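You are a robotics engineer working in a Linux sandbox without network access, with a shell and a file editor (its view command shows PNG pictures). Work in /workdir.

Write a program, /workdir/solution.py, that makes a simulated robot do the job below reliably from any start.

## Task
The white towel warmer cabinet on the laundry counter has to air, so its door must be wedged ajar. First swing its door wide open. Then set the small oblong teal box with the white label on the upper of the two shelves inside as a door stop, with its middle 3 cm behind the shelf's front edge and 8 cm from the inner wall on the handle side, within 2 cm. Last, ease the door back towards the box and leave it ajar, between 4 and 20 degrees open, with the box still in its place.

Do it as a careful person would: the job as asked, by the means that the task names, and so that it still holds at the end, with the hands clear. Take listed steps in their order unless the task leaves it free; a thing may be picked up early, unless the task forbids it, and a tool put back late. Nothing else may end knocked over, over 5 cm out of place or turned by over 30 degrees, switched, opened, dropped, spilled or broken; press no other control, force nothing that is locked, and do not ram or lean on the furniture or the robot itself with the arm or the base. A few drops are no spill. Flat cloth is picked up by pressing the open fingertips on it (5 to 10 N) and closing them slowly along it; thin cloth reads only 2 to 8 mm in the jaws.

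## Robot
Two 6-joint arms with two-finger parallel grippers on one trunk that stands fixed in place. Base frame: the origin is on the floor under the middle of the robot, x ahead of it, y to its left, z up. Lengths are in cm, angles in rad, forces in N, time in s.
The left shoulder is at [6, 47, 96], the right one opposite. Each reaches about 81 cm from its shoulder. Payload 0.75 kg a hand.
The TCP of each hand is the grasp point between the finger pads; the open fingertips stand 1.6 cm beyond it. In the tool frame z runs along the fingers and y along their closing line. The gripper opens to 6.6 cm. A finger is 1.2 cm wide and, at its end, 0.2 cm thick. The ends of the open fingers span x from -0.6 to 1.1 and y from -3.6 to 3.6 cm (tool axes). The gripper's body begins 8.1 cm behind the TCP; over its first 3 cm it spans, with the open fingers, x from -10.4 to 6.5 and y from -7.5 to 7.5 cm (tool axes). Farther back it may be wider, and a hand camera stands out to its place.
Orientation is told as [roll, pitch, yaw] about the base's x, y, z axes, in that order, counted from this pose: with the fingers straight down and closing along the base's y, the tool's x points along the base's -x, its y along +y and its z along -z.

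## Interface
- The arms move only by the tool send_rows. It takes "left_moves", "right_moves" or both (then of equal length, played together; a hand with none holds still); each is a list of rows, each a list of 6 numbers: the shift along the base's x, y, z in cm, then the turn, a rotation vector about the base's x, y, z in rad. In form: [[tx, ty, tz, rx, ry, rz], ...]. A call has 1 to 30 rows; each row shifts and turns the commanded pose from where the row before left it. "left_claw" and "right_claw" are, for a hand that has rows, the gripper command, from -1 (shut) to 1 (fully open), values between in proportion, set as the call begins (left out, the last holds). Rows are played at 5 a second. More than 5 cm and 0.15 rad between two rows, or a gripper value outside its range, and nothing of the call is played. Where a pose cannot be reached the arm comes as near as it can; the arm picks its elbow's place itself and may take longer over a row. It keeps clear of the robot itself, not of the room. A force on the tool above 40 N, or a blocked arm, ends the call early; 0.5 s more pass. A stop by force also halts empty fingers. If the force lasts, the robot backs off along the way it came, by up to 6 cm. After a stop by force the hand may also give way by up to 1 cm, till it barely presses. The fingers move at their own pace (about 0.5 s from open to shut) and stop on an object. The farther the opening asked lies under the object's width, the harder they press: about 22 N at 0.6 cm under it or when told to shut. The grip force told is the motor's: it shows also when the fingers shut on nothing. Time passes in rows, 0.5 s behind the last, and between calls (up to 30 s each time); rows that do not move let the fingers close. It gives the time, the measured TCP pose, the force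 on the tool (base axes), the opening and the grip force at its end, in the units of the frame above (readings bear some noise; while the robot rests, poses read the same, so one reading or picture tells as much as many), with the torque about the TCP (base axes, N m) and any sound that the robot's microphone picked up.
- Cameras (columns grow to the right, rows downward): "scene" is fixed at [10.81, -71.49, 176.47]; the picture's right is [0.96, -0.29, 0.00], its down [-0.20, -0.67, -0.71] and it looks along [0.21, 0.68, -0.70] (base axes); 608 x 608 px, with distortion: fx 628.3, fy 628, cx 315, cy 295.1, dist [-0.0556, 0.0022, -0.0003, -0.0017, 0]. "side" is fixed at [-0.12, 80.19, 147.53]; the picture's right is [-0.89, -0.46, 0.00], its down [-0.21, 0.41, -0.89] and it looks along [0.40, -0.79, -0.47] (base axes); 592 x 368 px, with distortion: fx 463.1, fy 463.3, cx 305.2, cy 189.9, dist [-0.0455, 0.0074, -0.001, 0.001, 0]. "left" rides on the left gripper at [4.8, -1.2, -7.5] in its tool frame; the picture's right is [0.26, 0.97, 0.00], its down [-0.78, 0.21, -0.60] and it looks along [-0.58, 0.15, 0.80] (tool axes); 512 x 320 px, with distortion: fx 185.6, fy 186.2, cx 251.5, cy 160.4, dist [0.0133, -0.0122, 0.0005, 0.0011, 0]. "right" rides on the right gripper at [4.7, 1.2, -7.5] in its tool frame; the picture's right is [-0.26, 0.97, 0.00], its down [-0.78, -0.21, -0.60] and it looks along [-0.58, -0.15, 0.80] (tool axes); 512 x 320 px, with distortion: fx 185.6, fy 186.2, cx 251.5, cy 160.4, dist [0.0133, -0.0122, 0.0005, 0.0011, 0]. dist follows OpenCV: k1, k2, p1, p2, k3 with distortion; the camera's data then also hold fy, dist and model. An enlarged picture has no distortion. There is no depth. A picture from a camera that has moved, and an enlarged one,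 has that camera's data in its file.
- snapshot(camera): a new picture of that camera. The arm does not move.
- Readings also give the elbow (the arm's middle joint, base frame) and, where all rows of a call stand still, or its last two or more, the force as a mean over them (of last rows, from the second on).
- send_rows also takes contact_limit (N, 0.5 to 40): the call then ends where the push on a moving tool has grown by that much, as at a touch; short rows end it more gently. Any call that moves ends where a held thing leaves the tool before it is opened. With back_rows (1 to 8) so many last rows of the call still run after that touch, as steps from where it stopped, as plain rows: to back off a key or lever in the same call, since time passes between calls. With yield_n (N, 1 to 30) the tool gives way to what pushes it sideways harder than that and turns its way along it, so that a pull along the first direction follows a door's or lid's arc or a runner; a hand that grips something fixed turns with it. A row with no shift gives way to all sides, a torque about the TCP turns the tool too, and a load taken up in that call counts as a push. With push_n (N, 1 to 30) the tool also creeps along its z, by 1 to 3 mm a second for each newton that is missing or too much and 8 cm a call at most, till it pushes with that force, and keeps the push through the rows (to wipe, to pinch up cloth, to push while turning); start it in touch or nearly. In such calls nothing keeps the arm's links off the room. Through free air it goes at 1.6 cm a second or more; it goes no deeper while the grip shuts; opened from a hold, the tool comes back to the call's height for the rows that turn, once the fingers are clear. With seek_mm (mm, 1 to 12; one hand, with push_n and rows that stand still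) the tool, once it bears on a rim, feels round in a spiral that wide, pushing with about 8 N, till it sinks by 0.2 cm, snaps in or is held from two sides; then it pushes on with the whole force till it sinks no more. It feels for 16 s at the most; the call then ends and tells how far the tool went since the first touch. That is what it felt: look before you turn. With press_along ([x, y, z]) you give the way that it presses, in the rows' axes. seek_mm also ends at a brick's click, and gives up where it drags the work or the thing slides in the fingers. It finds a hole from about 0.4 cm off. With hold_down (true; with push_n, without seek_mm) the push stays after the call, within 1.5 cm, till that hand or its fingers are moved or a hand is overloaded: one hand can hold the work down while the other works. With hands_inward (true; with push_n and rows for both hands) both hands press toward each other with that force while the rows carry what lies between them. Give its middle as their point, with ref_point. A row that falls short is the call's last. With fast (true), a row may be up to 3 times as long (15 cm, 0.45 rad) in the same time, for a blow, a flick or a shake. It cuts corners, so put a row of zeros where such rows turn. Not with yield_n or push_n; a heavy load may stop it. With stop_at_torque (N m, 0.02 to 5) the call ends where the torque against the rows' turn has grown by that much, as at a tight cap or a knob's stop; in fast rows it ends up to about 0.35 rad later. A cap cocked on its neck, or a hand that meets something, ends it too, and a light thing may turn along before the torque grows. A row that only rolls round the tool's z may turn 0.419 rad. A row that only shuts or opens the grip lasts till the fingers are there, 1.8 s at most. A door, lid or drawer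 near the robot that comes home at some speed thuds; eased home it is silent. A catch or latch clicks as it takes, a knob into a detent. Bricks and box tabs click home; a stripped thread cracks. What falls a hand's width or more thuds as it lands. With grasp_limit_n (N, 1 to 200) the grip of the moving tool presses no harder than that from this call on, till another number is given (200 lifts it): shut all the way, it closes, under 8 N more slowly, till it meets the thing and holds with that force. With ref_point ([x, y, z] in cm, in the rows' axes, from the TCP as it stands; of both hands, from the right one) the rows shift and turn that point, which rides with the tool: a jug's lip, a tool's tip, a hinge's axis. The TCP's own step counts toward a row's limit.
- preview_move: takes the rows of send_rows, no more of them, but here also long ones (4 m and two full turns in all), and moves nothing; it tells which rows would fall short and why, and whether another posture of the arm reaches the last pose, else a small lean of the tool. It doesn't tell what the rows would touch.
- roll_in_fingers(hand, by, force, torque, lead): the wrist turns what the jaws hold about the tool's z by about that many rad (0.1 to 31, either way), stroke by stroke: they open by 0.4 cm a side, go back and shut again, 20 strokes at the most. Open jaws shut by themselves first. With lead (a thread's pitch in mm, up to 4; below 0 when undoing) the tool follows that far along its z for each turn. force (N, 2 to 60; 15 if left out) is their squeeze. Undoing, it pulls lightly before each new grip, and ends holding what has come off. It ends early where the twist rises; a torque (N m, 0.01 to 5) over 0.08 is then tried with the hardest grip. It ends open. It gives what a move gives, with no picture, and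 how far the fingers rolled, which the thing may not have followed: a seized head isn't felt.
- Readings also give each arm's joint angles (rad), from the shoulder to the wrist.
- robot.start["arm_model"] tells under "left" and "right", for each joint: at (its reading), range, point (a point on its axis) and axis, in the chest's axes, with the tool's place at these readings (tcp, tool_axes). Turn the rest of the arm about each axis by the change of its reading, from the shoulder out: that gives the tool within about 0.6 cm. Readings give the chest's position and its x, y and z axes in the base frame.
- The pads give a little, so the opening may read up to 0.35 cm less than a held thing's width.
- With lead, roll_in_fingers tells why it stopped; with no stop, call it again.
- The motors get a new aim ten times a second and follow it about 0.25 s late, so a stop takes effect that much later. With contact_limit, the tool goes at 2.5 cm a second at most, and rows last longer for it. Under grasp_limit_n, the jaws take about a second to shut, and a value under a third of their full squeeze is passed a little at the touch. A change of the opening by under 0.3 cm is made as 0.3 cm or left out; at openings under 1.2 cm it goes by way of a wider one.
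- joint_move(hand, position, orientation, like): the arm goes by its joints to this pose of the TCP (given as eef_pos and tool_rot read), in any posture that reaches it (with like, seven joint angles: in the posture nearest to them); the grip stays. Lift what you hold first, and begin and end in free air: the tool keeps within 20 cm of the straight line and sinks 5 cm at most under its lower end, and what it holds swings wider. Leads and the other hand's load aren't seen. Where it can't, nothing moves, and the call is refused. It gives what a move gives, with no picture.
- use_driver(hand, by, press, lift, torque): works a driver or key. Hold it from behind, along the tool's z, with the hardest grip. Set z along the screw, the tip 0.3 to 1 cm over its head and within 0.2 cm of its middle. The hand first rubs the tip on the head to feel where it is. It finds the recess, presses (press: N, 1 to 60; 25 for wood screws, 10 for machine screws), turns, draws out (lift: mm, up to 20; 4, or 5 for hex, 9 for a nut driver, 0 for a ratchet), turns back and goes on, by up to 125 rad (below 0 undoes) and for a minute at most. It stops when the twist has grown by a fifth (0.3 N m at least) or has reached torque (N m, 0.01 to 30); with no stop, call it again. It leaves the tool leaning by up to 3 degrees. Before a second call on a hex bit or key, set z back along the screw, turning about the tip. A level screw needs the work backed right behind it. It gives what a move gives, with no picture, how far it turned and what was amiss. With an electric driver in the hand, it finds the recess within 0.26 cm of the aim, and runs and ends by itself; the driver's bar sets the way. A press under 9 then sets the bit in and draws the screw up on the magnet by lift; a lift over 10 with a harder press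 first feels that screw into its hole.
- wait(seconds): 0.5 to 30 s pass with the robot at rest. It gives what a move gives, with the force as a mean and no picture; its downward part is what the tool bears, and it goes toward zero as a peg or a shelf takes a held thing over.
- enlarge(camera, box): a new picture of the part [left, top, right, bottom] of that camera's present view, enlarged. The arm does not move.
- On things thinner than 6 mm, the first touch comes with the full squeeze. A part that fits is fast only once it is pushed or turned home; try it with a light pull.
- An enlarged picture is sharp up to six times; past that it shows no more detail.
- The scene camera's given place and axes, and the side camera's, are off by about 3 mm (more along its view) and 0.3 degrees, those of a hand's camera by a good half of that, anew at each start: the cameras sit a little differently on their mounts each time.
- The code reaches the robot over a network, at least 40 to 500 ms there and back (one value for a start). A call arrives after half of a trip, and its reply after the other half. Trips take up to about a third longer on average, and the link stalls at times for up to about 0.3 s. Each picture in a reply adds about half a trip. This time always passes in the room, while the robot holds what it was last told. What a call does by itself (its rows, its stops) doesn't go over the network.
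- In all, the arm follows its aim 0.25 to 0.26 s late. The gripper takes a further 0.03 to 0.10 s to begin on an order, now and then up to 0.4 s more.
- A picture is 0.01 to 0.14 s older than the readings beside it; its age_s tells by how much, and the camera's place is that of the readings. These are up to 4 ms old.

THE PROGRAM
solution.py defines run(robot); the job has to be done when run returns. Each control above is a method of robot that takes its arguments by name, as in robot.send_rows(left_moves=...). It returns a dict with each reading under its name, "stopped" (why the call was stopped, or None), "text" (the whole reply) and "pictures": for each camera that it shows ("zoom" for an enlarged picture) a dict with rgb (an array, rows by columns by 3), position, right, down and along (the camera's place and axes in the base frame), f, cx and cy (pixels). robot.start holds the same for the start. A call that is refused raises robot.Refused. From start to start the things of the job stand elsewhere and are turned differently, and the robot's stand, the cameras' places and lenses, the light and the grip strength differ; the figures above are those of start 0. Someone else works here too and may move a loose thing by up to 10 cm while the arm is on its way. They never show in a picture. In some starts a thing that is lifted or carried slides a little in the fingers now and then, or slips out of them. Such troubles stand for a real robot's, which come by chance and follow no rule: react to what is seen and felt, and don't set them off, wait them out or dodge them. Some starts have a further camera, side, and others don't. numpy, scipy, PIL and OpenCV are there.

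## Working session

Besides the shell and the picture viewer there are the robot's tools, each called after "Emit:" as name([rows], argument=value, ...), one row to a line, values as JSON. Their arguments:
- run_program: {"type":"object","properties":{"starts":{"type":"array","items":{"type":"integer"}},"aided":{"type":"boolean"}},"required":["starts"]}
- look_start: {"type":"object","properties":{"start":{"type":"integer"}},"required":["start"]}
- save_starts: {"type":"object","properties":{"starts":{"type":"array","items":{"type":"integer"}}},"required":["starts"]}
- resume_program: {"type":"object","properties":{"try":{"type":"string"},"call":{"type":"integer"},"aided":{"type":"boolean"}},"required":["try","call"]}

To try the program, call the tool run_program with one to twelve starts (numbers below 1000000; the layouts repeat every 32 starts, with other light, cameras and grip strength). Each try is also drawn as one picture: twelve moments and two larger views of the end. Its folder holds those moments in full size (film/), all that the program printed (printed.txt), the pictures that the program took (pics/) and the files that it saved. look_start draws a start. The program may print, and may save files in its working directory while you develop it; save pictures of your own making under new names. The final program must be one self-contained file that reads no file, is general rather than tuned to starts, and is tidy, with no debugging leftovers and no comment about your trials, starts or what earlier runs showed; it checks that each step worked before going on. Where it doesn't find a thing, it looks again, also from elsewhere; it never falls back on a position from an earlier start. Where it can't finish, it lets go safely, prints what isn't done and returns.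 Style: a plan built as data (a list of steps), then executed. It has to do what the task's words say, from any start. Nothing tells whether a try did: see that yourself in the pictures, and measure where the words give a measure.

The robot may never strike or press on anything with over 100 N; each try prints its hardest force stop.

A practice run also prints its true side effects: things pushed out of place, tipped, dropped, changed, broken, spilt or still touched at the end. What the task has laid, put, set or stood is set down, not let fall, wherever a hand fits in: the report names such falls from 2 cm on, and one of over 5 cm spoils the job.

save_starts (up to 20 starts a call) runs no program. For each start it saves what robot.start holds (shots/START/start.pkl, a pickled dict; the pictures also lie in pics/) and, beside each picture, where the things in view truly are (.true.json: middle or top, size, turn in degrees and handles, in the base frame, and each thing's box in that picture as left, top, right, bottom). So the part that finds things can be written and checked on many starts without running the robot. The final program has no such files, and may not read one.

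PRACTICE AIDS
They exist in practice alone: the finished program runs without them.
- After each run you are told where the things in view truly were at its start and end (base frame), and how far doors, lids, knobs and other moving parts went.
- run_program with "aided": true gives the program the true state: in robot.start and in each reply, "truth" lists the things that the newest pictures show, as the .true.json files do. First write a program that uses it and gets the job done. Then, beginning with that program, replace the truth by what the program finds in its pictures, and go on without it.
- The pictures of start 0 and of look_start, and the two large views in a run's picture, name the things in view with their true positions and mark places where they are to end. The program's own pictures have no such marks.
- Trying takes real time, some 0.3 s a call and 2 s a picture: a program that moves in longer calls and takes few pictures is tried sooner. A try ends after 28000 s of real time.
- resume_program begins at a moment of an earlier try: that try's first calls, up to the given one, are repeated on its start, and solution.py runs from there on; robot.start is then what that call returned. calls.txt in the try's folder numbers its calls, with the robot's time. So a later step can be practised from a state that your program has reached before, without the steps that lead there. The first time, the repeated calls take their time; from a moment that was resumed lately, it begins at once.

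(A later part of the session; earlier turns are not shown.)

```bash
cd /workdir && cat src/c_arm.py src/d_plan.py
```

```text
# ---------------------------------------------------------------- the arms' model

UPPER_ARM = np.array([6.0, 0.0, 30.0])
FOREARM, HAND_LENGTH, JAW_OPEN = 30.0, 20.0, 6.6
JOINT_LOW = np.array([-2.9, -1.65, 0.42, -2.85, 0.2, -2.85])
JOINT_HIGH = np.array([2.9, 1.15, 2.95, 2.85, 2.1, 2.85])
ROBOT_BLOCKS = (((-25.0, -66.0, 0.0), (22.0, 66.0, 84.0)), ((-24.0, -9.0, 0.0), (0.0, 9.0, 200.0)))

# Balls (x, y, z, radius) that cover the upper arm, the forearm and the hand.
UPPER_BALLS = [(0, y, 3, 3.2) for y in (-2.7, 2.7)] + [(0, 0, z, 3) for z in range(8, 27, 3)] + [
    (x, y, 30, 3) for x in (0.5, 6) for y in (-3, 3)]
FORE_BALLS = [(0, y, 3, 3) for y in (-2.5, 2.5)] + [(0, 0, z, 3) for z in (8, 11, 14, 18)] + [
    (0, y, z, 3) for z in (22, 26, 30) for y in (-2, 2)]
PALM_BALLS = [(-1, 0, -16, 4), (-1, 0, -12, 4), (-6, 0, -12, 2.2), (-8.6, -1, -11.3, 2.5),
              (-8.6, 1, -11.3, 2.5), (4.8, -1, -8, 1.9), (4.8, 1, -8, 1.9)] + [
    (-0.3, y, -9.5, 2.6) for y in (-5.6, -2.8, 0, 2.8, 5.6)]
FINGER_BALLS = [(-0.9, 1.9, -5.8, 1.9), (0.9, 1.9, -5.8, 1.9), (0, 1.4, -3.3, 1.5),
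                (0.1, 1.0, -1.6, 1.1), (0.2, 0.6, -0.2, 0.8), (0.25, 0.15, 1.15, 0.5)]
HAND_FROM = len(UPPER_BALLS) + len(FORE_BALLS)
FINGERS_FROM = HAND_FROM + len(PALM_BALLS)
LOAD_FROM = FINGERS_FROM + 2 * len(FINGER_BALLS)


class Arm:
    """Kinematics of one arm. Both arms' joints count in the right arm's senses."""

    def __init__(self, hand, start):
        model = start["arm_model"][hand]
        self.hand = hand
        self.mount = self.shoulder = np.add(model["point"][1], start["chest position"])
        sense = np.sign(model["axis"][0][2])
        self.senses = np.array([sense, 1, 1, sense, 1, sense])
        self.offsets, self.sightings, self.load = np.zeros(6), [], []

    def joints(self, reading):
        return np.delete(reading[self.hand + "_joint angles"], 2) * self.senses + self.offsets

    def calibrate(self, q, tool, weight):
        """Learns how the joints lie off their readings, from where the tool was seen to be at q."""
        elsewhere = [(r, t, 0.95 * w) for r, t, w in self.sightings if np.linalg.norm(change(t, tool)[:3]) > 2.5]
        self.sightings = elsewhere + [(q - self.offsets, tool, weight)]
        reads, tools, weights = map(np.array, zip(*self.sightings))
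        likely = np.r_[np.array([1.5, 1, 1.2, 4, 2.5, 2.5]) * DEG, 0.5, 0.5, 0.5]

        def misfit(x):
            model = shifted(self.links(reads + x[:6])[2], self.mount + x[6:] - self.shoulder)
            return np.r_[(change(model, tools) * np.outer(weights, [4, 4, 4, 130, 130, 130])).ravel(), x / likely]

        x = least_squares(misfit, np.zeros(9), x_scale=likely, loss="soft_l1").x
        self.offsets, self.shoulder = x[:6], self.mount + x[6:]

    def links(self, q):
        """Poses of the upper arm, the forearm and the tool."""
        q = np.moveaxis(np.asarray(q), -1, 0)
        upper = pose(self.shoulder, rot(2, q[0]) @ rot(1, q[1]))
        fore = upper @ pose(UPPER_ARM, rot(1, q[2]))
        wrist = fore @ pose((0, 0, FOREARM), rot(2, q[3]) @ rot(1, q[4]) @ rot(2, q[5]))
        return upper, fore, wrist @ pose((0, 0, HAND_LENGTH))

    def solve(self, tool):
        """Joint angles for tool poses, and their room to the limits (below 0: out of reach)."""
        w = tool[..., :3, 3] - HAND_LENGTH * tool[..., :3, 2] - self.shoulder
        out, span = np.hypot(w[..., 0], w[..., 1]), np.linalg.norm(w, axis=-1)
        length, lean = np.linalg.norm(UPPER_ARM), np.arctan2(UPPER_ARM[0], UPPER_ARM[2])
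        bend = np.arccos(np.clip((span ** 2 - length ** 2 - FOREARM ** 2) / (2 * length * FOREARM), -1, 1))
        waist = np.arctan2(w[..., 1], w[..., 0])
        lift = np.arctan2(out, w[..., 2]) - lean - np.arctan2(
            FOREARM * np.sin(bend), length + FOREARM * np.cos(bend))
        m = np.swapaxes(rot(2, waist) @ rot(1, lift + bend + lean), -1, -2) @ tool[..., :3, :3]
        q = np.stack([waist, lift, bend + lean, np.arctan2(m[..., 1, 2], m[..., 0, 2]),
                      np.arccos(np.clip(m[..., 2, 2], -1, 1)), np.arctan2(m[..., 2, 1], -m[..., 2, 0])], -1)
        return q, self.room(q)

    def room(self, q):
        wrist = apply(self.links(q)[1], [(0, 0, FOREARM)]).reshape(np.shape(q)[:-1] + (3,)) - self.shoulder
        out = wrist[..., 0] * np.cos(q[..., 0]) + wrist[..., 1] * np.sin(q[..., 0])
        return np.minimum(np.minimum(q - JOINT_LOW, JOINT_HIGH - q).min(-1), (out - 4) / 20)

    def balls(self, q, opening):
        """Middles and radii of the balls that cover the arm, for an array of postures."""
        fingers = [(x, s * (y + opening / 2), z, r) for s in (-1, 1) for x, y, z, r in FINGER_BALLS]
        parts = [np.array(p, float) for p in (UPPER_BALLS, FORE_BALLS, PALM_BALLS + fingers + self.load)]
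        middles = [apply(f, p[:, :3]) for f, p in zip(self.links(np.atleast_2d(q)), parts)]
        return np.concatenate(middles, 1), np.concatenate([p[:, 3] for p in parts])

    def blocks(self, q):
        """The arm as an obstacle to the other one."""
        return list(zip(self.links(q), (((-3, -6, 0), (9, 6, 33)), ((-3, -5, 0), (3, 5, 33)),
                                        ((-11, -8, -20), (6.5, 8, 1.6)))))

    def gaps(self, q, opening, blocks, own=True):
        """Each ball's distance from the blocks and, with own, the hand's from its own arm."""
        middles, radii = self.balls(q, opening)
        gap = np.min([box_distance(middles, *block) for block in blocks], 0)
        if own:
            for block in ((self.links(np.atleast_2d(q))[0], ((-2, -3, 0), (2, 3, 30))),
                          (pose(self.shoulder), ((-7, -7, -15), (7, 7, 4)))):
                gap[:, HAND_FROM:] = np.minimum(gap[:, HAND_FROM:], box_distance(middles[:, HAND_FROM:], *block))
        return gap - radii


def joint_span(a, b):
    """How far two postures are apart; the wrist's joints count for less."""
    return np.linalg.norm((b - a) * (1.0, 1.0, 0.8, 0.35, 0.45, 0.25), axis=-1)


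def find_route(start, goal, slack, rng):
    """Joint postures from start to goal along which slack(postures) stays at 0 or more."""
    def walk(a, b):
        return np.linspace(a, b, int(joint_span(a, b) / 0.025) + 2)

    def free(a, b):
        return slack(walk(a, b)).min() >= 0

    def grow(tree, target, reach):
        nodes, parents = tree
        near = int(np.argmin(joint_span(np.array(nodes), target)))
        share = min(1.0, reach / max(joint_span(nodes[near], target), 1e-9))
        steps = walk(nodes[near], nodes[near] + share * (target - nodes[near]))
        blocked = np.flatnonzero(slack(steps) < 0)
        last = blocked[0] - 1 if len(blocked) else len(steps) - 1
        if last > 0:
            nodes.append(steps[last])
            parents.append(near)
        return last > 0, share == 1.0 and not len(blocked)

    def branch(tree):
        nodes, parents = tree
        index, chain = len(nodes) - 1, []
        while index >= 0:
            chain.append(nodes[index])
            index = parents[index]
        return chain

    if free(start, goal):
        return np.array([start, goal])
    trees = ([start], [-1]), ([goal], [-1])
    for turn in range(2500):
        own, other = trees[turn % 2], trees[1 - turn % 2]
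        target = rng.uniform(JOINT_LOW, JOINT_HIGH)
        if turn % 8 < 6:
            centre = start + rng.uniform() * (goal - start)
            target = np.clip(centre + rng.normal(0, 0.6, 6), JOINT_LOW, JOINT_HIGH)
        if grow(own, target, 0.5)[0] and grow(other, own[0][-1], np.inf)[1]:
            break
    else:
        return None
    route = np.array(branch(trees[0])[::-1] + branch(trees[1])[1:])
    for _ in range(150):
        along = np.r_[0, np.cumsum(joint_span(route[:-1], route[1:]))]
        cut = np.sort(rng.uniform(-0.1, 1.1, 2).clip(0, 1)) * along[-1]
        a, b = np.array([np.interp(cut, along, joint) for joint in route.T]).T
        if ((along > cut[0]) & (along < cut[1])).any() and free(a, b):
            route = np.vstack([route[along < cut[0]], a, b, route[along > cut[1]]])
    return route


# ---------------------------------------------------------------- choosing poses

HANDLE_BLOCK = ((-4.6, -39.0, 95.0), (0.0, -37.6, 107.0))
CLUTTER = (COUNTER[0], (*COUNTER[1][:2], COUNTER_Z + 6))
CASING = ((BODY[0], (BODY[1][0], MOUTH[0][0], BODY[1][2])), ((BODY[0][0], MOUTH[1][0], BODY[0][2]), BODY[1]),
          ((*BODY[0][:2], MOUTH[1][1]), BODY[1]))
SILL = (BODY[0], (*BODY[1][:2], MOUTH[0][1]))
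COUNTER_PLACES = [(-14, y, COUNTER_Z + BOX_SIZE[2] / 2) for y in (-44, -36, -28)]
LEAD_IN = 7 * DEG
SAFE, GOOD = 1.2, 3.0


def room_blocks(cabinet, solids=(BODY, COUNTER)):
    """What the arms keep clear of, as (frame, corners)."""
    return [(cabinet, c) for c in (*solids, PLINTH, *WALLS)] + [(np.eye(4), c) for c in ROBOT_BLOCKS]


def door_blocks(cabinet, angle):
    return [(door_frame(cabinet, angle), c) for c in (DOOR, HANDLE_BLOCK)]


def rate(arm, tools, opening, blocks, touched=()):
    """Margin of tool poses: the lesser of their clearance and their room in the joints, in cm.

    The fingers may come near the blocks in touched; their load is left out. Also gives the joint angles.
    """
    q, room = arm.solve(tools)
    margin = np.where(room > 0, SAFE + 10 * room, 10 * room)
    reached = room > 0
    if reached.any():
        gap = arm.gaps(q[reached], opening, blocks)[:, :LOAD_FROM].min(1)
        middles, radii = arm.balls(q[reached], opening)
        for block in touched:
            gap = np.minimum(gap, (box_distance(middles, *block) - radii)[:, :FINGERS_FROM].min(1))
        margin[reached] = np.minimum(margin[reached], gap)
    return margin, q


def rate_stages(arm, stages):
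    """Margins [stage, candidate] of moves through stages (tools, opening, blocks, touched)."""
    margins, postures = zip(*(rate(arm, *stage) for stage in stages))
    margins = np.array(margins)
    margins[1:][np.abs(np.diff(postures, axis=0)).max(-1) > 2.0] = -1
    return margins


def handle_grasps():
    """Tool poses on the handle in the door's frame, and a penalty for the slanting ones."""
    heading, dip = options(np.arange(-30, 51, 10) * DEG, np.arange(20, 56, 5) * DEG)
    return pose(HANDLE + (0.2, 0, 0), aim(heading, dip)), np.abs(heading) + np.abs(dip - 30 * DEG)


def plan_pull(arms, cabinet, angles, blocks):
    """For each of the angles the best (margin, hand, grasp) to pull the door there by its handle."""
    grasps, penalty = handle_grasps()
    best = [(-np.inf, None, None)] * len(angles)
    for hand, arm in arms.items():
        near = backed(grasps, 7)
        stages = [(door_frame(cabinet, a) @ grasps, 1.0, blocks, door_blocks(cabinet, a)) for a in angles]
        held = np.minimum.accumulate(rate_stages(arm, stages))
        away = np.array([rate(arm, door_frame(cabinet, a) @ near, JAW_OPEN,
                              blocks + door_blocks(cabinet, a))[0] for a in angles])
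        for k, margin in enumerate(np.minimum(held, np.minimum(away, away[0]))):
            n = np.argmax(np.minimum(margin, GOOD) - 0.5 * penalty)
            if margin[n] > best[k][0]:
                best[k] = (margin[n], hand, grasps[n])
    return best


def push_styles():
    """Ways to hold the shut fingers against the door: radius, height, follow, slant, dip, roll."""
    return options((27, 33, 39), (99, 111.5), (0, 0.6), np.arange(-75, 76, 25) * DEG,
                   np.array([15, 35, 55, 75, 90]) * DEG, np.array([-90, 0, 90]) * DEG).T


def push_poses(arm, cabinet, angle, styles, opening_it):
    """Tool poses in which the shut fingers just touch the door's inner or outer face."""
    radius, height, follow, slant, dip, roll = styles.T
    door = door_frame(cabinet, angle)
    side, face = (1, DOOR[1][0]) if opening_it else (-1, DOOR[0][0])
    place = apply(door, np.stack([np.full_like(radius, face), -radius, height], 1))
    bearing = np.arctan2(*(place - arm.shoulder).T[1::-1])
    halfway = apply(door_frame(cabinet, 55 * DEG), HANDLE) - arm.shoulder
    with_door = np.arctan2(halfway[1], halfway[0]) + 55 * DEG - angle
    turn = aim(bearing + follow * wrap(with_door - bearing) + slant, dip, roll)
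    fingers = np.array([(x, s * y, z, r) for s in (-1, 1) for x, y, z, r in FINGER_BALLS])
    tools = pose(place + 6 * side * door[:3, 0], turn)
    for _ in range(4):
        gap = (box_distance(apply(tools, fingers[:, :3]), door, DOOR) - fingers[:, 3]).min(1)
        tools[:, :3, 3] -= side * gap[:, None] * door[:3, 0]
    return tools


def rate_pushes(arm, cabinet, angles, opening_it, blocks):
    """Margins [angle, style] while pushing, and where the hand waits just off the door."""
    styles = push_styles()
    lead = -LEAD_IN if opening_it else LEAD_IN
    stages, off = [], []
    for angle in angles:
        door, handle = door_blocks(cabinet, angle)
        tools = push_poses(arm, cabinet, angle, styles, opening_it)
        stages.append((tools, 0.0, blocks + [handle], [door]))
        tools = push_poses(arm, cabinet, angle + lead, styles, opening_it)
        off.append(rate(arm, tools, 0.0, blocks + [door, handle])[0])
    return rate_stages(arm, stages), np.array(off)


def plan_push(arms, cabinet, start, goal, blocks):
    """The best (margin, hand, style, angle) for a push from start to goal, or for its first part."""
    angles = np.linspace(start, goal, int(abs(goal - start) / (7 * DEG)) + 2)
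    styles = push_styles()
    rated = {hand: rate_pushes(arm, cabinet, angles, goal > start, blocks) for hand, arm in arms.items()}

    def best(first, last):
        found = []
        for hand, (on, off) in rated.items():
            margin = np.minimum(on[first:last + 1].min(0), np.minimum(off[first], off[last]))
            n = np.argmax(np.minimum(margin, GOOD + 1) + 0.2 * on[first:last + 1].mean(0).clip(max=6))
            found.append((margin[n], hand, styles[n], angles[last]))
        return max(found, key=lambda f: f[0])

    last = len(angles) - 1
    whole = best(0, last)
    parts = [(min(best(0, k)[0], best(k, last)[0]), k) for k in range(1, last)]
    if whole[0] >= GOOD - 0.5 or not parts or whole[0] >= max(parts)[0] - 0.5:
        return whole
    return best(0, max(parts)[1])


def plan_rest(arm, q, blocks, keep_off):
    """A folded tool pose near the posture q, clear of the blocks and well away from those in keep_off."""
    postures = options(np.arange(-120, 121, 10) * DEG, np.arange(-1.0, 0.1, 0.25), (1.2, 1.6, 2.0, 2.4),
                       (0, q[3].clip(-1.5, 1.5)), (0.8, 1.3, 1.8), (0, q[5].clip(-1.5, 1.5))).T
    postures = postures[arm.room(postures) > 0.15]
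    gap = np.minimum(arm.gaps(postures, JAW_OPEN, blocks).min(1), 5)
    away = np.minimum(arm.gaps(postures, JAW_OPEN, keep_off, False).min(1), 14)
    return arm.links(postures[np.argmax(3 * gap + away - 3 * joint_span(postures, q))])[2]


def plan_look(arms, cabinet, place, dip, blocks):
    """The best (margin, hand, tool) to look towards the cabinet's front from about a place."""
    heading, up, ahead = options(np.arange(-30, 31, 15) * DEG, (0, 3), (-3, 0, 3))
    tools = cabinet @ pose(place + np.stack([ahead, 0 * up, up], 1), aim(heading, dip))
    penalty = np.abs(heading) + 0.03 * (np.abs(ahead) + up)
    margins = {hand: np.minimum(rate(arm, tools, JAW_OPEN, blocks)[0], GOOD) - penalty for hand, arm in arms.items()}
    hand = max(margins, key=lambda h: margins[h].max())
    return margins[hand].max(), hand, tools[margins[hand].argmax()]


def box_grasps():
    """Tool poses on the box in its frame, and a penalty for the shallow and the less handy ones."""
    along, up, dip = options((-3.6, -3.0, -2.2, 0.0, 2.2), (-0.2, 0.6), np.r_[25:50:5, 60:121:15] * DEG)
    grasps = pose(np.stack([along, 0 * up, up], 1), aim(0, dip))
    palm = np.array(PALM_BALLS)
    free = (box_distance(apply(grasps, palm[:, :3]), np.eye(4), BOX) - palm[:, 3]).min(1) > 1.5
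    return grasps[free], (0.03 * np.abs(along) + 0.3 * up + 0.3 * np.abs(dip - 32 * DEG))[free]


def squared(grasp):
    """The grasp as it is once the pads have drawn the box to their middle and lie flat on it."""
    return pose(grasp[:3, 3] * (1, 0, 1), aim(0, np.arctan2(-grasp[2, 2], grasp[0, 2])))


def way_out(cabinet, box):
    """The shifts that take the box from where it rests into free air."""
    depth, _, height = apply(inv(cabinet), box[:3, 3])
    if height < MOUTH[0][1]:
        return [np.array([0, 0, 4.0])]
    return [np.array([0, 0, 2.3]), cabinet[:3, :3] @ (-6.5 - depth, 0, 2.3)]


def rate_handling(arm, cabinet, angle, box, grasps):
    """Margins for taking the box from a pose, or for leaving it there, with each of the grasps."""
    tools = box @ grasps
    blocks = room_blocks(cabinet, CASING) + door_blocks(cabinet, angle)
    floors = [(cabinet, c) for c in (COUNTER, SILL, SHELF)]
    stages = [backed(tools, 9), tools] + [shifted(tools, shift) for shift in way_out(cabinet, box)]
    return rate_stages(arm, [(stage, JAW_OPEN, blocks, floors) for stage in stages]).min(0)


def resting_poses(cabinet, places):
    """Box poses at the places in the cabinet's frame; the straight ones first."""
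    return np.array([cabinet @ pose(place, rot(2, (yaw + flip) * DEG))
                     for yaw in (0, -10, 10) for place in places for flip in (0, 180)])


def plan_set_down(arm, cabinet, angle, grasps, boxes):
    """For each grasp the best margin for leaving the box in one of the poses, and that pose."""
    margins = np.array([rate_handling(arm, cabinet, angle, box, grasps) for box in boxes])
    best = np.argmax(np.minimum(margins, 2.0) - 0.3 * np.linspace(0, 1, len(boxes))[:, None], 0)
    return margins[best, np.arange(len(grasps))], boxes[best]


def plan_pick(arms, cabinet, angle, box):
    """The best (margin, hand, box, grasp), with the box's frame turned to suit the grasp.

    A grasp that also serves on the shelf comes first, then one that can lay the box down better.
    """
    grasps, penalty = box_grasps()
    turns = [pose(turn=rot(2, flip) @ rot(0, roll)) for flip, roll in options((0, np.pi), np.arange(4) * np.pi / 2).T]
    for places in ([BOX_GOAL], COUNTER_PLACES):
        found = []
        for hand, arm in arms.items():
            leaving = plan_set_down(arm, cabinet, angle, grasps, resting_poses(cabinet, places))[0]
            for turn in turns:
                margin = np.minimum(rate_handling(arm, cabinet, angle, box @ turn, grasps), leaving)
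                merit = np.minimum(margin, 2.2) - penalty
                found.append((merit.max(), margin[merit.argmax()], hand, box @ turn, grasps[merit.argmax()]))
        best = max(found, key=lambda f: f[0])[1:]
        if best[0] >= SAFE:
            break
    return best
```

```bash
cd /workdir && cat src/e_see.py
```

```text
# ---------------------------------------------------------------- seeing

EDGE_BINS, SCALES = 8, (1.2, 1.7, 2.5, 4, 6, 9, 14)
EDGE, PLAIN, BUSY, RED, DARK, TEAL, WHITE = -1, *range(EDGE_BINS, EDGE_BINS + 6)

# Corners (x, y from the pad, z) of two convex pieces that cover a finger in its own camera.
FINGER_HULLS = ([(x, y, 1.7) for x in (-0.6, 1.1) for y in (-0.05, 0.3)] + [
    (x, y, -4.3) for x, y in ((-2.6, -0.05), (2.2, -0.05), (2.2, 2.6), (-2.6, 2.6))],
    [(x, y, z) for x in (-2.6, 2.6) for y in (-0.05, 4.2) for z in (-3.4, -6.0)])


def blur(image, sigma):
    return cv2.GaussianBlur(image, (0, 0), sigma)


def ramp(values, low, high):
    return np.clip((values - low) / (high - low), 0, 1)


class View:
    """A picture with maps of its cues; what the robot hides in it counts for nothing."""

    def __init__(self, picture):
        self.picture = picture
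        self.frame = pose(picture["position"], np.transpose([picture[k] for k in ("right", "down", "along")]))
        self.size = np.array(picture["rgb"].shape[1::-1])
        self.hidden = np.zeros(picture["rgb"].shape[:2], np.uint8)
        self.rgb = blur(picture["rgb"].astype(np.float32), 0.9)
        self.blurred = {}

    def pixels(self, points):
        """Pixels of points in the camera's axes, and which of them lie in the picture."""
        p = self.picture
        depth = np.maximum(points[..., 2], 0.1)
        x, y = points[..., 0] / depth, points[..., 1] / depth
        k1, k2, p1, p2, k3 = p.get("dist", np.zeros(5))
        r2 = np.minimum(x * x + y * y, 3.0)
        gain = 1 + r2 * (k1 + r2 * (k2 + r2 * k3))
        u = (x * gain + 2 * p1 * x * y + p2 * (r2 + 2 * x * x)) * p["f"] + p["cx"]
        v = (y * gain + 2 * p2 * x * y + p1 * (r2 + 2 * y * y)) * p.get("fy", p["f"]) + p["cy"]
        inside = (points[..., 2] > 0.5) & (u > 1) & (v > 1) & (u < self.size[0] - 2) & (v < self.size[1] - 2)
        return np.stack([u, v], -1), inside

    def project(self, points):
        return self.pixels(apply(inv(self.frame), points))

    def read(self, image, points):
        """The image's values at the points; 0 for those outside it."""
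        uv, inside = self.project(points)
        u, v = np.where(inside[:, None], uv.round(), 0).astype(int).T
        return inside * image[..., v, u]

    def hide_balls(self, middles, radii):
        seen = apply(inv(self.frame), middles)
        for (u, v), depth, radius in zip(self.pixels(seen)[0], seen[:, 2], radii):
            if depth > radius + 2 and max(abs(u), abs(v)) < 3000:
                cv2.circle(self.hidden, (int(u), int(v)), int((radius + 0.7) * self.picture["f"] / depth), 1, -1)

    def hide_fingers(self, tool, opening):
        for side, corners in itertools.product((-1, 1), FINGER_HULLS):
            points = (np.array(corners) + (0, opening / 2, 0)) * (1, side, 1)
            outline = self.project(apply(tool, points))[0].clip(-5000, 5000).astype(np.int32)
            cv2.fillConvexPoly(self.hidden, cv2.convexHull(outline), 1)
        near = cv2.dilate(self.hidden, np.ones((25, 25), np.uint8))
        black = (self.rgb.max(2) < 0.4 * np.percentile(self.rgb.max(2), 90)) & (self.teal() < 0.3)
        self.hidden = cv2.dilate(near & black.astype(np.uint8), np.ones((7, 7), np.uint8))

    def teal(self):
        red, green, blue = np.moveaxis(self.rgb, 2, 0)
        return ramp((np.minimum(green, 1.15 * blue) - red) / (green + 25), -0.02, 0.14)

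    @cached_property
    def cues(self):
        """Maps of the edges, one for each direction, and of the kinds of surface."""
        logs = np.log(self.rgb + 70)
        colour = np.dstack([logs.mean(2), 2 * (logs[..., 0] - logs[..., 1]), 1.7 * (logs[..., 1] - logs[..., 2])])
        gx, gy = (cv2.Sobel(blur(colour, 0.6), cv2.CV_32F, *d) / 8 for d in ((1, 0), (0, 1)))
        along, across = (gx * gx - gy * gy).sum(2), 2 * (gx * gy).sum(2)
        strength, normal = np.sqrt(np.hypot(along, across)), np.arctan2(across, along) / 2
        rows, columns = np.indices(strength.shape, np.float32)
        crest = np.all([strength >= cv2.remap(strength, columns + s * np.cos(normal), rows + s * np.sin(normal),
                                              cv2.INTER_LINEAR) for s in (-1, 1)], 0)
        grain = 1.6 * np.percentile(strength, 30)
        edge = crest * (0.7 * ramp(strength, grain, grain + 0.009) + 0.3 * ramp(strength, grain, 0.05))
        cues = [edge * ramp(np.cos(2 * normal - 2 * np.pi * b / EDGE_BINS), 0.4, 0.92) for b in range(EDGE_BINS)]
        red, green, blue = np.moveaxis(self.rgb, 2, 0)
        bright = self.rgb.mean(2) / np.percentile(self.rgb.mean(2), 90)
        detail = np.abs(logs.mean(2) - cv2.medianBlur(logs.mean(2), 5)) + 1.5 * strength
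        bluish = blur(np.log((blue + 8) / np.sqrt((red + 8) * (green + 8))), 1.0)
        white = ramp(bluish - np.percentile(bluish[bright > 0.6], 30), 0.03, 0.1) * ramp(bright, 0.35, 0.6)
        cues += [ramp(bright, 0.35, 0.6) - 1 - ramp(blur(edge, 1.5), 0, 0.2), ramp(blur(detail, 1.0), 0.015, 0.07),
                 ramp(red / (np.maximum(green, blue) + 10), 1.5, 2.0) * ramp(blue / (green + 5), 0.55, 0.75),
                 1 - ramp(bright, 0.4, 0.75), self.teal(), white * (1 - self.teal())]
        usual = [0] * EDGE_BINS + [-0.4, 0.2, 0.1, 0.5, 0.4, 0.45]
        return [((cue - u) * (self.hidden == 0)).astype(np.float32) for cue, u in zip(cues, usual)]

    def maps(self, scale):
        """All cues blurred to a scale in pixels, one under the other."""
        scale = min(SCALES, key=lambda s: abs(np.log(s / scale)))
        if scale not in self.blurred:
            lines = [np.minimum(blur(c, scale) * scale * 2.5, 1) for c in self.cues[:EDGE_BINS]]
            lines = [m - 0.8 * cv2.blur(m, (int(6 * scale) + 15,) * 2) for m in lines]
            self.blurred[scale] = np.vstack(lines + [blur(c, 0.8 * scale) for c in self.cues[EDGE_BINS:]])
        return self.blurred[scale]

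    def tint(self, points):
        """How teal or red the picture is round each of the points."""
        maps = self.maps(6).reshape(-1, *self.hidden.shape)
        return self.read(np.maximum(maps[TEAL] + 0.3, maps[RED]), points).clip(0)

    def evidence(self, frames, marks, middle, scale):
        """How well the marks fit at each of the frames, which all lie near the frame middle."""
        if not len(marks):
            return np.zeros(len(frames))
        points, ways, cues, weights = marks[:, :3], marks[:, 3:6], marks[:, 6], marks[:, 7]
        places = self.project(apply(middle, points))[0]
        way = self.project(apply(middle, points + ways))[0] - places
        bins = np.round(np.arctan2(way[:, 0], -way[:, 1]) / np.pi * EDGE_BINS) % EDGE_BINS
        edges = cues == EDGE
        weights = weights.copy()
        weights[edges] /= crowding(places[edges], way[edges], max(scale, 1))
        uv, inside = self.pixels(apply((inv(self.frame) @ frames).astype(np.float32), points).astype(np.float32))
        uv[..., 1] += np.where(edges, bins, cues) * self.size[1]
        uv[~inside] = -10
        return cv2.remap(self.maps(scale), uv.astype(np.float32), None, cv2.INTER_LINEAR) @ weights


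def crowding(places, ways, scale):
    """For each edge mark, how many such marks lie on the same stretch of a line in the picture."""
    places, ways = (np.ascontiguousarray(a, np.float32).view(np.complex64) for a in (places, ways))
    lengths = np.abs(ways) + 1e-6
    apart = (places.T - places) * np.conj(ways) / lengths
    near = (1 - np.abs(apart.real) / np.maximum(lengths, 2)).clip(0) * (1 - np.abs(apart.imag) / (2.5 * scale)).clip(0)
    return near.sum(1)


def dots(points, cue, weight, way=(0, 0, 0)):
    """Marks: rows of a point, the step to the next on an edge, the cue expected there and a weight."""
    points = np.reshape(points, (-1, 3))
    count = len(points)
    return np.column_stack([points, np.broadcast_to(way, points.shape), np.full(count, cue), np.full(count, weight)])


def stroke(a, b, cue=EDGE, weight=1.0, pitch=1.5):
    a, b = np.array(a, float), np.array(b, float)
    count = max(int(np.linalg.norm(b - a) / pitch), 1)
    return dots(a + np.outer((np.arange(count) + 0.5) / count, b - a), cue, weight, (b - a) / count)


def patch(low, high, eye, weights, pitch=4.0):
    """Marks over a flat rectangle for each cue in weights; a slanting view counts for less."""
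    points = options(*(np.linspace(a, b, int((b - a) / pitch) + 1 + (b > a)) for a, b in zip(low, high))).T
    sight = points - eye
    slant = np.abs(sight[:, np.argmin(np.subtract(high, low))]) / np.linalg.norm(sight, axis=1)
    return np.vstack([dots(points, cue, weight * slant) for cue, weight in weights.items()])


def outline(corners, rounding, eye, crease=0.3, pitch=1.5):
    """Edge marks of a block with rounded edges as it is seen from the eye."""
    inner = np.array(corners, float) + [[rounding], [-rounding]]
    marks = [np.zeros((0, 8))]
    for axis, sides in itertools.product(range(3), itertools.product((0, 1), repeat=2)):
        others = [a for a in range(3) if a != axis]
        ends, outward = inner.copy(), np.zeros((2, 3))
        ends[:, others] = inner[sides, others]
        outward[(0, 1), others] = 2 * np.array(sides) - 1
        facing = outward @ (eye - ends[0]) > rounding
        if facing.all() and crease:
            marks.append(stroke(*(ends + 0.7 * rounding * outward.sum(0)), weight=crease, pitch=pitch))
        elif facing.any() and not facing.all():
            rim = np.cross(eye - ends[0], np.eye(3)[axis])
            rim *= np.sign(rim @ outward[~facing][0]) / np.linalg.norm(rim)
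            marks.append(stroke(*(ends + rounding * rim), pitch=pitch))
    return np.vstack(marks)


def unshaded(marks, eye, blocks, shrink=0.35):
    """The marks that none of the blocks hides from the eye; all in the marks' frame."""
    keep = np.ones(len(marks), bool)
    for frame, corners in blocks:
        start, end = apply(inv(frame), eye), apply(inv(frame), marks[:, :3])
        limits = np.array(corners, float) + [[shrink], [-shrink]]
        shares = (limits[:, None] - start) / (end - start + 1e-9)
        keep &= np.maximum(shares.min(0).max(1), 0) >= np.minimum(shares.max(0).min(1), 1)
    return marks[keep]


def cabinet_blocks(angle):
    return [(np.eye(4), c) for c in (BODY, PLINTH, WALLS[0])] + [(door_frame(np.eye(4), angle), DOOR)]


def body_marks(eye, angle):
    """What the cabinet's body shows to an eye in its frame."""
    front = BODY[0][0]
    marks = [outline(BODY, 0.8, eye), outline(PLINTH, 0.4, eye) * ([1] * 7 + [0.7]),
             patch((1.2, -36.2, 83.7), (1.2, -35.4, 85.1), eye, {RED: 3.0}, 0.7),
             patch((5, BODY[0][1], 89), (28, BODY[0][1], 113), eye, {PLAIN: 0.7, WHITE: 1.2}),
             patch((5, -40, BODY[1][2]), (28, -2, BODY[1][2]), eye, {WHITE: 0.6}),
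             patch((-16, -54, COUNTER_Z), (24, 0, COUNTER_Z), eye, {WHITE: -0.6}, 5),
             patch((front, -35, 92), (front, -7, 109), eye, {DARK: 1.2})]
    for (y0, z0), (y1, z1) in (MOUTH, RIM):
        marks += [stroke((front, y0 + 1, z), (front, y1 - 1, z)) for z in (z0, z1)]
        marks += [stroke((front, y, z0 + 1), (front, y, z1 - 1)) for y in (y0, y1)]
    marks += [stroke((SHELF_FRONT, -38, z), (SHELF_FRONT, -3.6, z), weight=0.7) for z in (SHELF_Z, SHELF_Z - 1.2)]
    marks = np.vstack(marks)
    blocks = cabinet_blocks(angle)
    inner = (marks[:, 0] == SHELF_FRONT) & (eye[0] < 0)
    return np.vstack([unshaded(marks[~inner], eye, blocks), unshaded(marks[inner], eye, blocks[1:])])


def door_marks(eye, angle):
    """What the door shows, in the door's frame, to an eye in the cabinet's frame."""
    back = inv(door_frame(np.eye(4), angle))
    eye = apply(back, eye)
    sweep = np.linspace(0, np.pi, 21)
    bow = np.stack([HANDLE[0] * np.sin(sweep) ** 0.55, 0 * sweep + HANDLE[1], HANDLE[2] + 5 * np.cos(sweep)], 1)
    rosettes = [(-0.2, HANDLE[1] + 0.7 * np.cos(a), HANDLE[2] + z + 0.7 * np.sin(a))
                for z in (-5, 5) for a in np.arange(6) * np.pi / 3]
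    marks = [outline(DOOR, 0.8, eye), dots(np.nan_to_num(bow), BUSY, 1.3), dots(rosettes, BUSY, 1.0),
             stroke((0, -17.5, 111.1), (0, -11, 111.1), BUSY, 1.0, 1.0),
             patch((0, -33, 89), (0, -2, 108), eye, {PLAIN: 1.0, WHITE: 1.2}),
             patch((DOOR[1][0], -40, 89), (DOOR[1][0], -2, 113), eye, {PLAIN: 0.7, WHITE: 0.9})]
    marks += [stroke((0, HANDLE[1] + y, 92), (0, HANDLE[1] + y, 110), PLAIN, 0.4) for y in (-2.2, 2.6)]
    return unshaded(np.vstack(marks), eye, [(back @ frame, corners) for frame, corners in cabinet_blocks(angle)])


def climb(judge, start, spread, scales, rng, count=300):
    """The parameters near start with the most evidence, sought from coarse scales to fine ones.

    judge(parameters, middle, scale) gives the evidence; spread is how far each may be off.
    """
    start, spread = np.array(start, float), np.array(spread, float)
    middle, cloud = start, np.diag(spread ** 2) * 1.5
    for scale in scales:
        for _ in range(4):
            tries = np.vstack([middle, rng.multivariate_normal(middle, cloud, count)])
            cost = (((tries - start) / np.maximum(spread, 1e-9)) ** 2).sum(1)
            merit = judge(tries, middle, scale) - 0.7 * cost
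            best = tries[np.argsort(-merit)[:count // 10]]
            cloud = 0.25 * cloud + 0.9 * (best - middle).T @ (best - middle) / len(best)
            middle = best.mean(0)
    return middle, float(judge(middle[None], middle, scales[-1])[0])


def cabinet_evidence(view, frames, angles, middle, angle, scale):
    eye = apply(inv(middle), view.frame[:3, 3])
    return (view.evidence(frames, body_marks(eye, angle), middle, scale)
            + view.evidence(door_frame(frames, angles), door_marks(eye, angle), door_frame(middle, angle), scale))


def on_floor(parameters):
    """Frames from rows of x, y, z and yaw."""
    return pose(parameters[..., :3], rot(2, parameters[..., 3]))


def cabinet_judge(views):
    return lambda tries, middle, scale: sum(
        cabinet_evidence(view, on_floor(tries), 0.0, on_floor(middle), 0.0, scale) for view in views)


def search_cabinet(views, rng):
    """The shut cabinet's x, y, z and yaw, the evidence for them and its lead over any other place."""
    judge, found = cabinet_judge(views), []
    cell = options(np.arange(-9, 10, 1.5), np.arange(-9, 10, 1.5), [0], np.array([-4, 0, 4]) * DEG).T
    for middle in options((52, 71), np.arange(-30, 70, 19), [0], np.arange(-24, 25, 12) * DEG).T:
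        merit = judge(middle + cell, middle, 4)
        found.append((merit.max(), middle + cell[merit.argmax()]))
    fits = [climb(judge, seed, (2, 2, 0, 3 * DEG), (2.5, 1.7), rng, 120)
            for _, seed in sorted(found, key=lambda f: -f[0])[:5]]
    best, merit = max(fits, key=lambda fit: fit[1])
    rival = max([m for p, m in fits if np.linalg.norm(p[:2] - best[:2]) > 5], default=0.0)
    return best, merit, merit - rival


def fit_tool(view, tool, cabinet, angle, doubt, rng):
    """The tool's true pose as the cabinet in its camera shows it, and the evidence for that."""
    def judge(tries, middle, scale):
        return cabinet_evidence(view, tool @ inv(moved(tool, tries)) @ cabinet, tries[:, 6],
                                tool @ inv(moved(tool, middle)) @ cabinet, middle[6], scale)

    spread = [doubt] * 3 + [3 * DEG * doubt] * 3 + [0.7 * DEG * (angle > DEG)]
    best, merit = max((climb(judge, np.r_[np.zeros(6), angle], spread, scales, rng)
                       for scales in ((9, 6, 4, 2.5, 1.7), (6, 4, 2.5, 1.7), (4, 2.5, 1.7))), key=lambda fit: fit[1])
    return moved(tool, best), merit


def fit_door(views, cabinet, expected):
    """The door's angle, and by how much its evidence stands out; the expected angle has a head start."""
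    def evidence(angles):
        return np.array([sum(cabinet_evidence(view, cabinet[None], a, cabinet, a, 1.7)[0] for view in views)
                         - min(((a - expected) / (3 * DEG)) ** 2, 14) for a in angles])

    angles = np.arange(0, 106, 1.5) * DEG
    merit = evidence(angles)
    near = (angles[merit.argmax()] + np.arange(-1, 1.1, 0.5) * DEG).clip(0)
    fine = evidence(near)
    angle = near[fine.argmax()]
    return angle, fine.max() - merit[np.abs(angles - angle) > 8 * DEG].max()


def box_marks(eye):
    """What the box shows to an eye in its frame, whichever of its sides is up."""
    half = BOX_SIZE / 2
    edges = outline((0.04 - half, half - 0.04), 0.15, eye, 0.6, 0.45)
    rim = edges[edges[:, 7] == 1]
    outward = np.cross(rim[:, 3:6], rim[:, :3] - eye)
    outward *= (np.sign((outward * rim[:, :3]).sum(1)) / np.linalg.norm(outward, axis=1))[:, None]
    marks = [edges, dots(rim[:, :3] + 0.6 * outward, TEAL, -0.6)]
    for axis in np.flatnonzero(np.abs(eye) > half):
        low, high = 0.5 - half, half - 0.5
        low[axis] = high[axis] = np.sign(eye[axis]) * half[axis]
        if axis:
            marks.append(patch(low, high, eye, {TEAL: 1.0}, 0.9))
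        else:
            corners = [(low[0], y, z) for y, z in ((-2.3, -2.3), (2.3, -2.3), (2.3, 2.3), (-2.3, 2.3))]
            marks += [stroke(corners[k - 1], corners[k], RED, 0.8, 0.45) for k in range(4)]
    return np.vstack(marks)


def box_evidence(views, frames, middle, scale, blocks):
    """The evidence for the box at each of the frames; blocks are what may hide it."""
    back, total = inv(middle), 0
    for view in views:
        eye = apply(back, view.frame[:3, 3])
        marks = unshaded(box_marks(eye), eye, [(back @ frame, corners) for frame, corners in blocks])
        total = total + view.evidence(frames, marks, middle, scale * view.picture["f"] / np.linalg.norm(eye))
    return total


def fit_box(views, box, spread, blocks, rng, scales=(0.8, 0.5, 0.3, 0.15, 0.08), count=300):
    """The box's pose near the given one, and the evidence for it."""
    def judge(tries, middle, scale):
        return box_evidence(views, moved(box, tries), moved(box, middle), scale, blocks)

    best, merit = climb(judge, np.zeros(6), spread, scales, rng, count)
    return moved(box, best), merit


def learn_marks(view, box):
    """The lines that the view shows on the box's faces, as marks in its frame."""
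    eye, half, points = apply(inv(box), view.frame[:3, 3]), BOX_SIZE / 2, []
    for axis in np.flatnonzero(np.abs(eye) > half):
        spans = [np.arange(-h - 0.1, h + 0.1, 0.04) for h in half]
        spans[axis] = [np.sign(eye[axis]) * half[axis]]
        points.append(options(*spans).T)
    points = np.vstack(points)
    edges = view.read(np.array(view.cues[:EDGE_BINS]), apply(box, points))
    clear = np.flatnonzero(edges.max(0) > 0.7)
    clear = clear[::len(clear) // 400 + 1]
    return dots(points[clear], edges.argmax(0)[clear], 100 / max(len(clear), 1))


def fit_grasp(view, marks, grasp, slide, swing, rng):
    """The grasp, after a slide or a swing of up to so much between the pads, and the evidence for it.

    The view's frame is given in the tool's.
    """
    def judge(tries, middle, scale):
        return view.evidence(moved(inv(grasp), tries), marks, moved(inv(grasp), middle), scale)

    steps = np.arange(-slide, slide, 0.12)
    shifts, seeds = options(steps, [0], steps, [0], [0], [0]).T, [np.zeros(6)]
    for angle in np.linspace(-swing, swing, 9):
        tries = shifts + (0, 0, 0, 0, angle, 0)
        seeds.append(tries[judge(tries, seeds[0], 4).argmax()])
    fits = [climb(judge, seed, (0.3, 0.08, 0.3, 0, swing / 10, 0), (4, 2.5, 1.7), rng, 120) for seed in seeds]
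    best, merit = max(fits, key=lambda fit: fit[1] - np.abs(fit[0]) @ (0.5, 0, 0.5, 0, 20, 0))
    return squared(inv(moved(inv(grasp), best))), merit


def search_box(views, cabinet, blocks, rng):
    """The best of the poses in which the box may rest on the counter or inside the cabinet."""
    floors = [((-25, 14), (-86, 3), COUNTER_Z), ((4, 16), (-38, -3), SHELF_Z), ((4, 16), (-38, -3), MOUTH[0][1])]
    places = apply(cabinet, np.vstack([options(np.arange(*us), np.arange(*vs), [z]).T for us, vs, z in floors]))
    tint = sum(view.tint(places + (0, 0, 3)) for view in views)
    rests = [pose((0, 0, BOX_SIZE[2] / 2), rot(2, yaw)) for yaw in np.arange(0, 180, 20) * DEG]
    rests += [pose((0, 0, BOX_SIZE[0] / 2), aim(yaw, 0)) for yaw in np.arange(0, 90, 30) * DEG]
    cell = options(*[np.arange(-3.5, 4, 0.7)] * 2, [0], [0], [0], [0]).T
    found = []
    while tint.max() > 0.05 and len(found) < 8 * len(rests):
        seed = places[tint.argmax()]
        tint[np.linalg.norm(places - seed, axis=1) < 5] = 0
        for rest in shifted(np.array(rests), seed):
            merit = box_evidence(views, moved(rest, cell), rest, 0.5, blocks)
            found.append((merit.max(), moved(rest, cell[merit.argmax()])))
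    fits = [fit_box(views, box, (1, 1, 0.3, DEG, DEG, 10 * DEG), blocks, rng, (0.4, 0.2, 0.1), 120)
            for _, box in sorted(found, key=lambda f: -f[0])[:6]]
    return max(fits, key=lambda fit: fit[1], default=(None, 0.0))
```

```bash
cd /workdir && cat src/f_rig.py src/x_dev.py
```

```text
# ---------------------------------------------------------------- moving the arms

class Rig:
    """The robot's controls in terms of true tool poses, with the newest readings."""

    def __init__(self, robot):
        self.robot, self.reading = robot, robot.start
        self.arms = {hand: Arm(hand, robot.start) for hand in HANDS}
        self.trims = {camera: np.eye(4) for camera in robot.start["pictures"] if camera not in HANDS}
        self.rng = np.random.default_rng(0)
        self.stopped = False

    def joints(self, hand):
        return self.arms[hand].joints(self.reading)

    def tool(self, hand):
        return self.arms[hand].links(self.joints(hand))[2]

    def opening(self, hand):
        return self.reading[hand + "_grip_width"]

    def view(self, camera):
        """A new picture, with its camera put where it has been found to be."""
        view = View(self.robot.snapshot(camera=camera)["pictures"][camera])
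        if camera in HANDS:
            roll, pitch, yaw = self.reading[camera + "_tool_rot"]
            read = pose(self.reading[camera + "_eef_pos"], rot(2, yaw) @ rot(1, pitch) @ rot(0, roll) @ rot(1, np.pi))
            view.frame = self.tool(camera) @ inv(read) @ view.frame
            view.hide_fingers(self.tool(camera), self.opening(camera))
        else:
            view.frame = self.trims[camera] @ view.frame
        for hand in set(HANDS) - {camera}:
            middles, radii = self.arms[hand].balls(self.joints(hand), self.opening(hand))
            view.hide_balls(middles[0], radii)
        return view

    def fixed_views(self):
        return [self.view(camera) for camera in self.trims]

    def send(self, hand, rows, **settings):
        """Plays the rows; tells whether they ran without a stop."""
        self.reading = self.robot.send_rows(**{hand + "_moves": rows.tolist()}, **settings)
        self.stopped = bool(self.reading["stopped"])
        return not self.stopped

    def grip(self, hand, opening):
        """Opens or shuts the fingers; gives the opening that they reach."""
        if abs(self.opening(hand) - opening) > 0.15:
            self.send(hand, np.zeros((6, 6)), **{hand + "_claw": 2 * opening / JAW_OPEN - 1})
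        return self.opening(hand)

    def follow(self, hand, tools, step):
        """Moves through the poses by step cm a row; tells whether the hand got to the last."""
        arm = self.arms[hand]
        way = np.vstack([line(a, b, 5)[1:] for a, b in zip([self.tool(hand), *tools], tools)])
        postures = np.vstack([self.joints(hand), arm.solve(way)[0]])
        reads = arm.links(postures - arm.offsets)[2]
        moves = change(reads[:-1], reads[1:])
        costs = np.max([np.linalg.norm(moves[:, :3], axis=1) / step, np.linalg.norm(moves[:, 3:], axis=1) / (0.04 * step),
                        np.abs(wrap(np.diff(postures, axis=0))).max(1) / 0.16], 0) + 1e-6
        along = np.r_[0, np.cumsum(costs)]
        marks = np.linspace(0, along[-1], int(along[-1]) + 2)
        parts = np.minimum(np.searchsorted(along, marks, "right"), len(costs)) - 1
        aims = np.array([moved(reads[i], moves[i] * (at - along[i]) / costs[i]) for i, at in zip(parts, marks)])
        for part in np.array_split(np.arange(1, len(aims)), len(aims) // 20 + 1):
            if not self.send(hand, change(aims[part - 1], aims[part])):
                return False
            if apart(arm.links(self.joints(hand) - arm.offsets)[2], aims[part[-1]]) > 3.0:
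                return False
        return True

    def settle(self, hand, target, within=0.3, rounds=4):
        """Takes out what the soft joints have left between the hand and the pose."""
        for _ in range(rounds):
            if apart(self.tool(hand), target) < within or not self.follow(hand, [target], 1.0):
                break
        return apart(self.tool(hand), target) < 1.2

    def route(self, hand, target, blocks, care):
        """Tool poses from here to the target, or None. Care, from 0 to 1, widens the margins on the way."""
        arm, opening = self.arms[hand], self.opening(hand)
        ends = np.array([self.joints(hand), arm.solve(target)[0]])
        wanted = np.r_[care * np.array([0.9, 0.4, 0.08]), np.full(arm.balls(ends, opening)[1].shape, 0.35 + 0.15 * care)]

        def margins(q):
            return np.column_stack([q[:, 2], q[:, 4], arm.room(q), arm.gaps(q, opening, blocks) / 10])

        at_ends = margins(ends)

        def slack(q):
            far = np.maximum(np.linalg.norm(q[:, None] - ends, axis=-1, keepdims=True) - 0.1, 0)
            return (margins(q) - np.minimum((at_ends - 0.04 + 0.4 * far).min(1), wanted)).min(1)

        way = line(self.tool(hand), target, 40)
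        postures = arm.solve(way)[0]
        if np.abs(np.diff(np.vstack([ends[0], postures]), axis=0)).max() < 0.25 and slack(postures).min() >= 0:
            return way
        corners = find_route(*ends, slack, self.rng)
        if corners is None:
            return None
        return arm.links(np.vstack([np.linspace(a, b, int(np.abs(b - a).max() / 0.03) + 2)[1:]
                                    for a, b in itertools.pairwise(corners)]))[2]

    def travel(self, hand, target, blocks, step=2.5):
        """Moves through free air, round the blocks and the other arm; tells whether the hand got there."""
        blocks = blocks + self.arms[OTHER[hand]].blocks(self.joints(OTHER[hand]))
        for _ in range(4):
            ways = (self.route(hand, target, blocks, care) for care in (1, 0.5, 0))
            way = next((way for way in ways if way is not None), None)
            if way is None:
                break
            if self.follow(hand, way, step):
                return True
            if self.stopped:
                break
        return False


import pickle,time
np.set_printoptions(suppress=True,linewidth=220)
import builtins
_dbg=open('debug.txt','w') if __name__!='solution' else None
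def print(*a):
    builtins.print(*a,file=_dbg,flush=True)
    if str(a[0]).startswith(('did','NOT','refused')): builtins.print(*a)
def yaw_of(f): return np.arctan2(f[1,0],f[0,0])
class Spy:
    def __init__(s,r): s.r=r; s.start=r.start; s.Refused=r.Refused; s.truth={t['name']:t for t in r.start.get('truth',[])};s.n=0;s.log=[];s.last=r.start
    def __getattr__(s,n):
        def f(**k):
            o=getattr(s.r,n)(**k);s.n+=1
            for t in o.get('truth',[]): s.truth[t['name']]=t
            if 'time_s' in o: s.last=o
            if n=='send_rows':
                h='left' if 'left_moves' in k else 'right'
                ex=[l for l in o['text'].split('\n') if not l.startswith(('left','right','chest','time','stops so far'))]
                print('   #%d t%.0f'%(s.n,o['time_s']),h[0],len(k[h+'_moves']),np.round(o[h+'_eef_pos'],1),'F',np.round(o[h+'_wrist_force']).astype(int),'w',o[h+'_grip_width'],o[h+'_gripper_force'],np.round(np.delete(o[h+'_joint angles'],2),1),ex or '')
            if n=='snapshot':
                s.log.append(dict(n=s.n,cam=k['camera'],reading={a:b for a,b in s.last.items() if a not in('pictures','text','truth')},pic=dict(o['pictures'][k['camera']],rgb=cv2.imencode('.png',o['pictures'][k['camera']]['rgb'])[1]),truth=dict(s.truth),fits=[]))
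            return o
        return f
def _wrap(name,after):
    f=globals()[name]
    def g(*a,**k):
        r=f(*a,**k);after(r,*a,**k);return r
    globals()[name]=g
_run=run
def run(robot):
    spy=Spy(robot);J=[];depth=[0]
    init=Job.__init__
    def init2(s,r): init(s,r);J.append(s)
    Job.__init__=init2
    def tbox():
        b=spy.truth.get('slide box');return b and (b['centre'],b['yaw'],b['tilt'])
    def a_tool(r,view,tool,cab,angle,*a):
        c=change(tool,r[0]);print('  look #%d'%spy.n,c[:3].round(2),(c[3:]/DEG).round(1),'merit %.0f'%r[1])
        spy.log[-1]['fits'].append(('cab',r[0]@inv(tool)@view.frame,cab,angle,r[1]))
    def a_box(r,views,*a,**k):
        if len(a)>4: return
        print('  box #%d'%spy.n,r[0][:3,3].round(2),'yaw %.1f pitch %.1f'%(yaw_of(r[0])/DEG,-np.arcsin(r[0][2,0])/DEG),'merit %.0f'%r[1],tbox())
        spy.log[-1]['fits'].append(('box',views[0].frame,r[0],0,r[1]))
    def a_grasp(r,view,*a):
        gp=r[0];b=J[0].rig.tool(J[0].hand)@inv(gp)
        print('  held #%d'%spy.n,gp[:3,3].round(2),'dip %.1f'%(np.arctan2(-gp[2,2],gp[0,2])/DEG),'->',b[:3,3].round(2),'yaw %.1f pitch %.1f'%(yaw_of(b)/DEG,-np.arcsin(b[2,0])/DEG),'merit %.0f'%r[1],tbox())
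        spy.log[-1]['fits'].append(('box',view.frame,inv(gp),0,r[1]))
    _wrap('fit_grasp',a_grasp)
    def a_sbox(r,views,*a):
        print('  search box #%d'%spy.n,r[0] is not None and (r[0][:3,3].round(2),round(yaw_of(r[0])/DEG),round(np.arcsin(r[0][2,0])/DEG)),'merit %.0f'%r[1],tbox())
        if r[0] is not None:
            for e,v in zip(spy.log[-len(views):],views): e['fits'].append(('box',v.frame,r[0],0,r[1]))
    def a_door(r,views,cab,ex):
        print('  door #%d %.1f lead %.0f expected %.1f true'%(spy.n,r[0]/DEG,r[1],ex/DEG),spy.truth.get('towel warmer door',{}).get('now'))
        for e,v in zip(spy.log[-len(views):],views): e['fits'].append(('cab',v.frame,cab,r[0],r[1]))
    _wrap('fit_tool',a_tool);_wrap('fit_box',a_box);_wrap('search_box',a_sbox);_wrap('fit_door',a_door)
    _wrap('search_cabinet',lambda r,*a:print('  cabinet',r[0][:2].round(2),round(r[0][3]/DEG,2),'merit %.0f lead %.0f'%r[1:],spy.truth.get('towel warmer door',{}).get('pivot')))
    _wrap('plan_push',lambda r,*a:print('  plan push %.1f'%r[0],r[1],r[2][:3],(r[2][3:]/DEG).round(),'%.0f'%(r[3]/DEG)))
    _wrap('plan_pick',lambda r,*a:print('  plan pick %.1f'%r[0],r[1],r[3][:3,3],'dip %.0f'%(np.arctan2(-r[3][2,2],r[3][0,2])/DEG)))
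    try: _run(spy)
    finally:
        pickle.dump(spy.log,open('log.pkl','wb'))
        print('END',{h:((a.offsets/DEG).round(1),(a.shoulder-a.mount).round(1)) for h,a in J[0].arms.items()},'cpu %.0f'%time.process_time())
```

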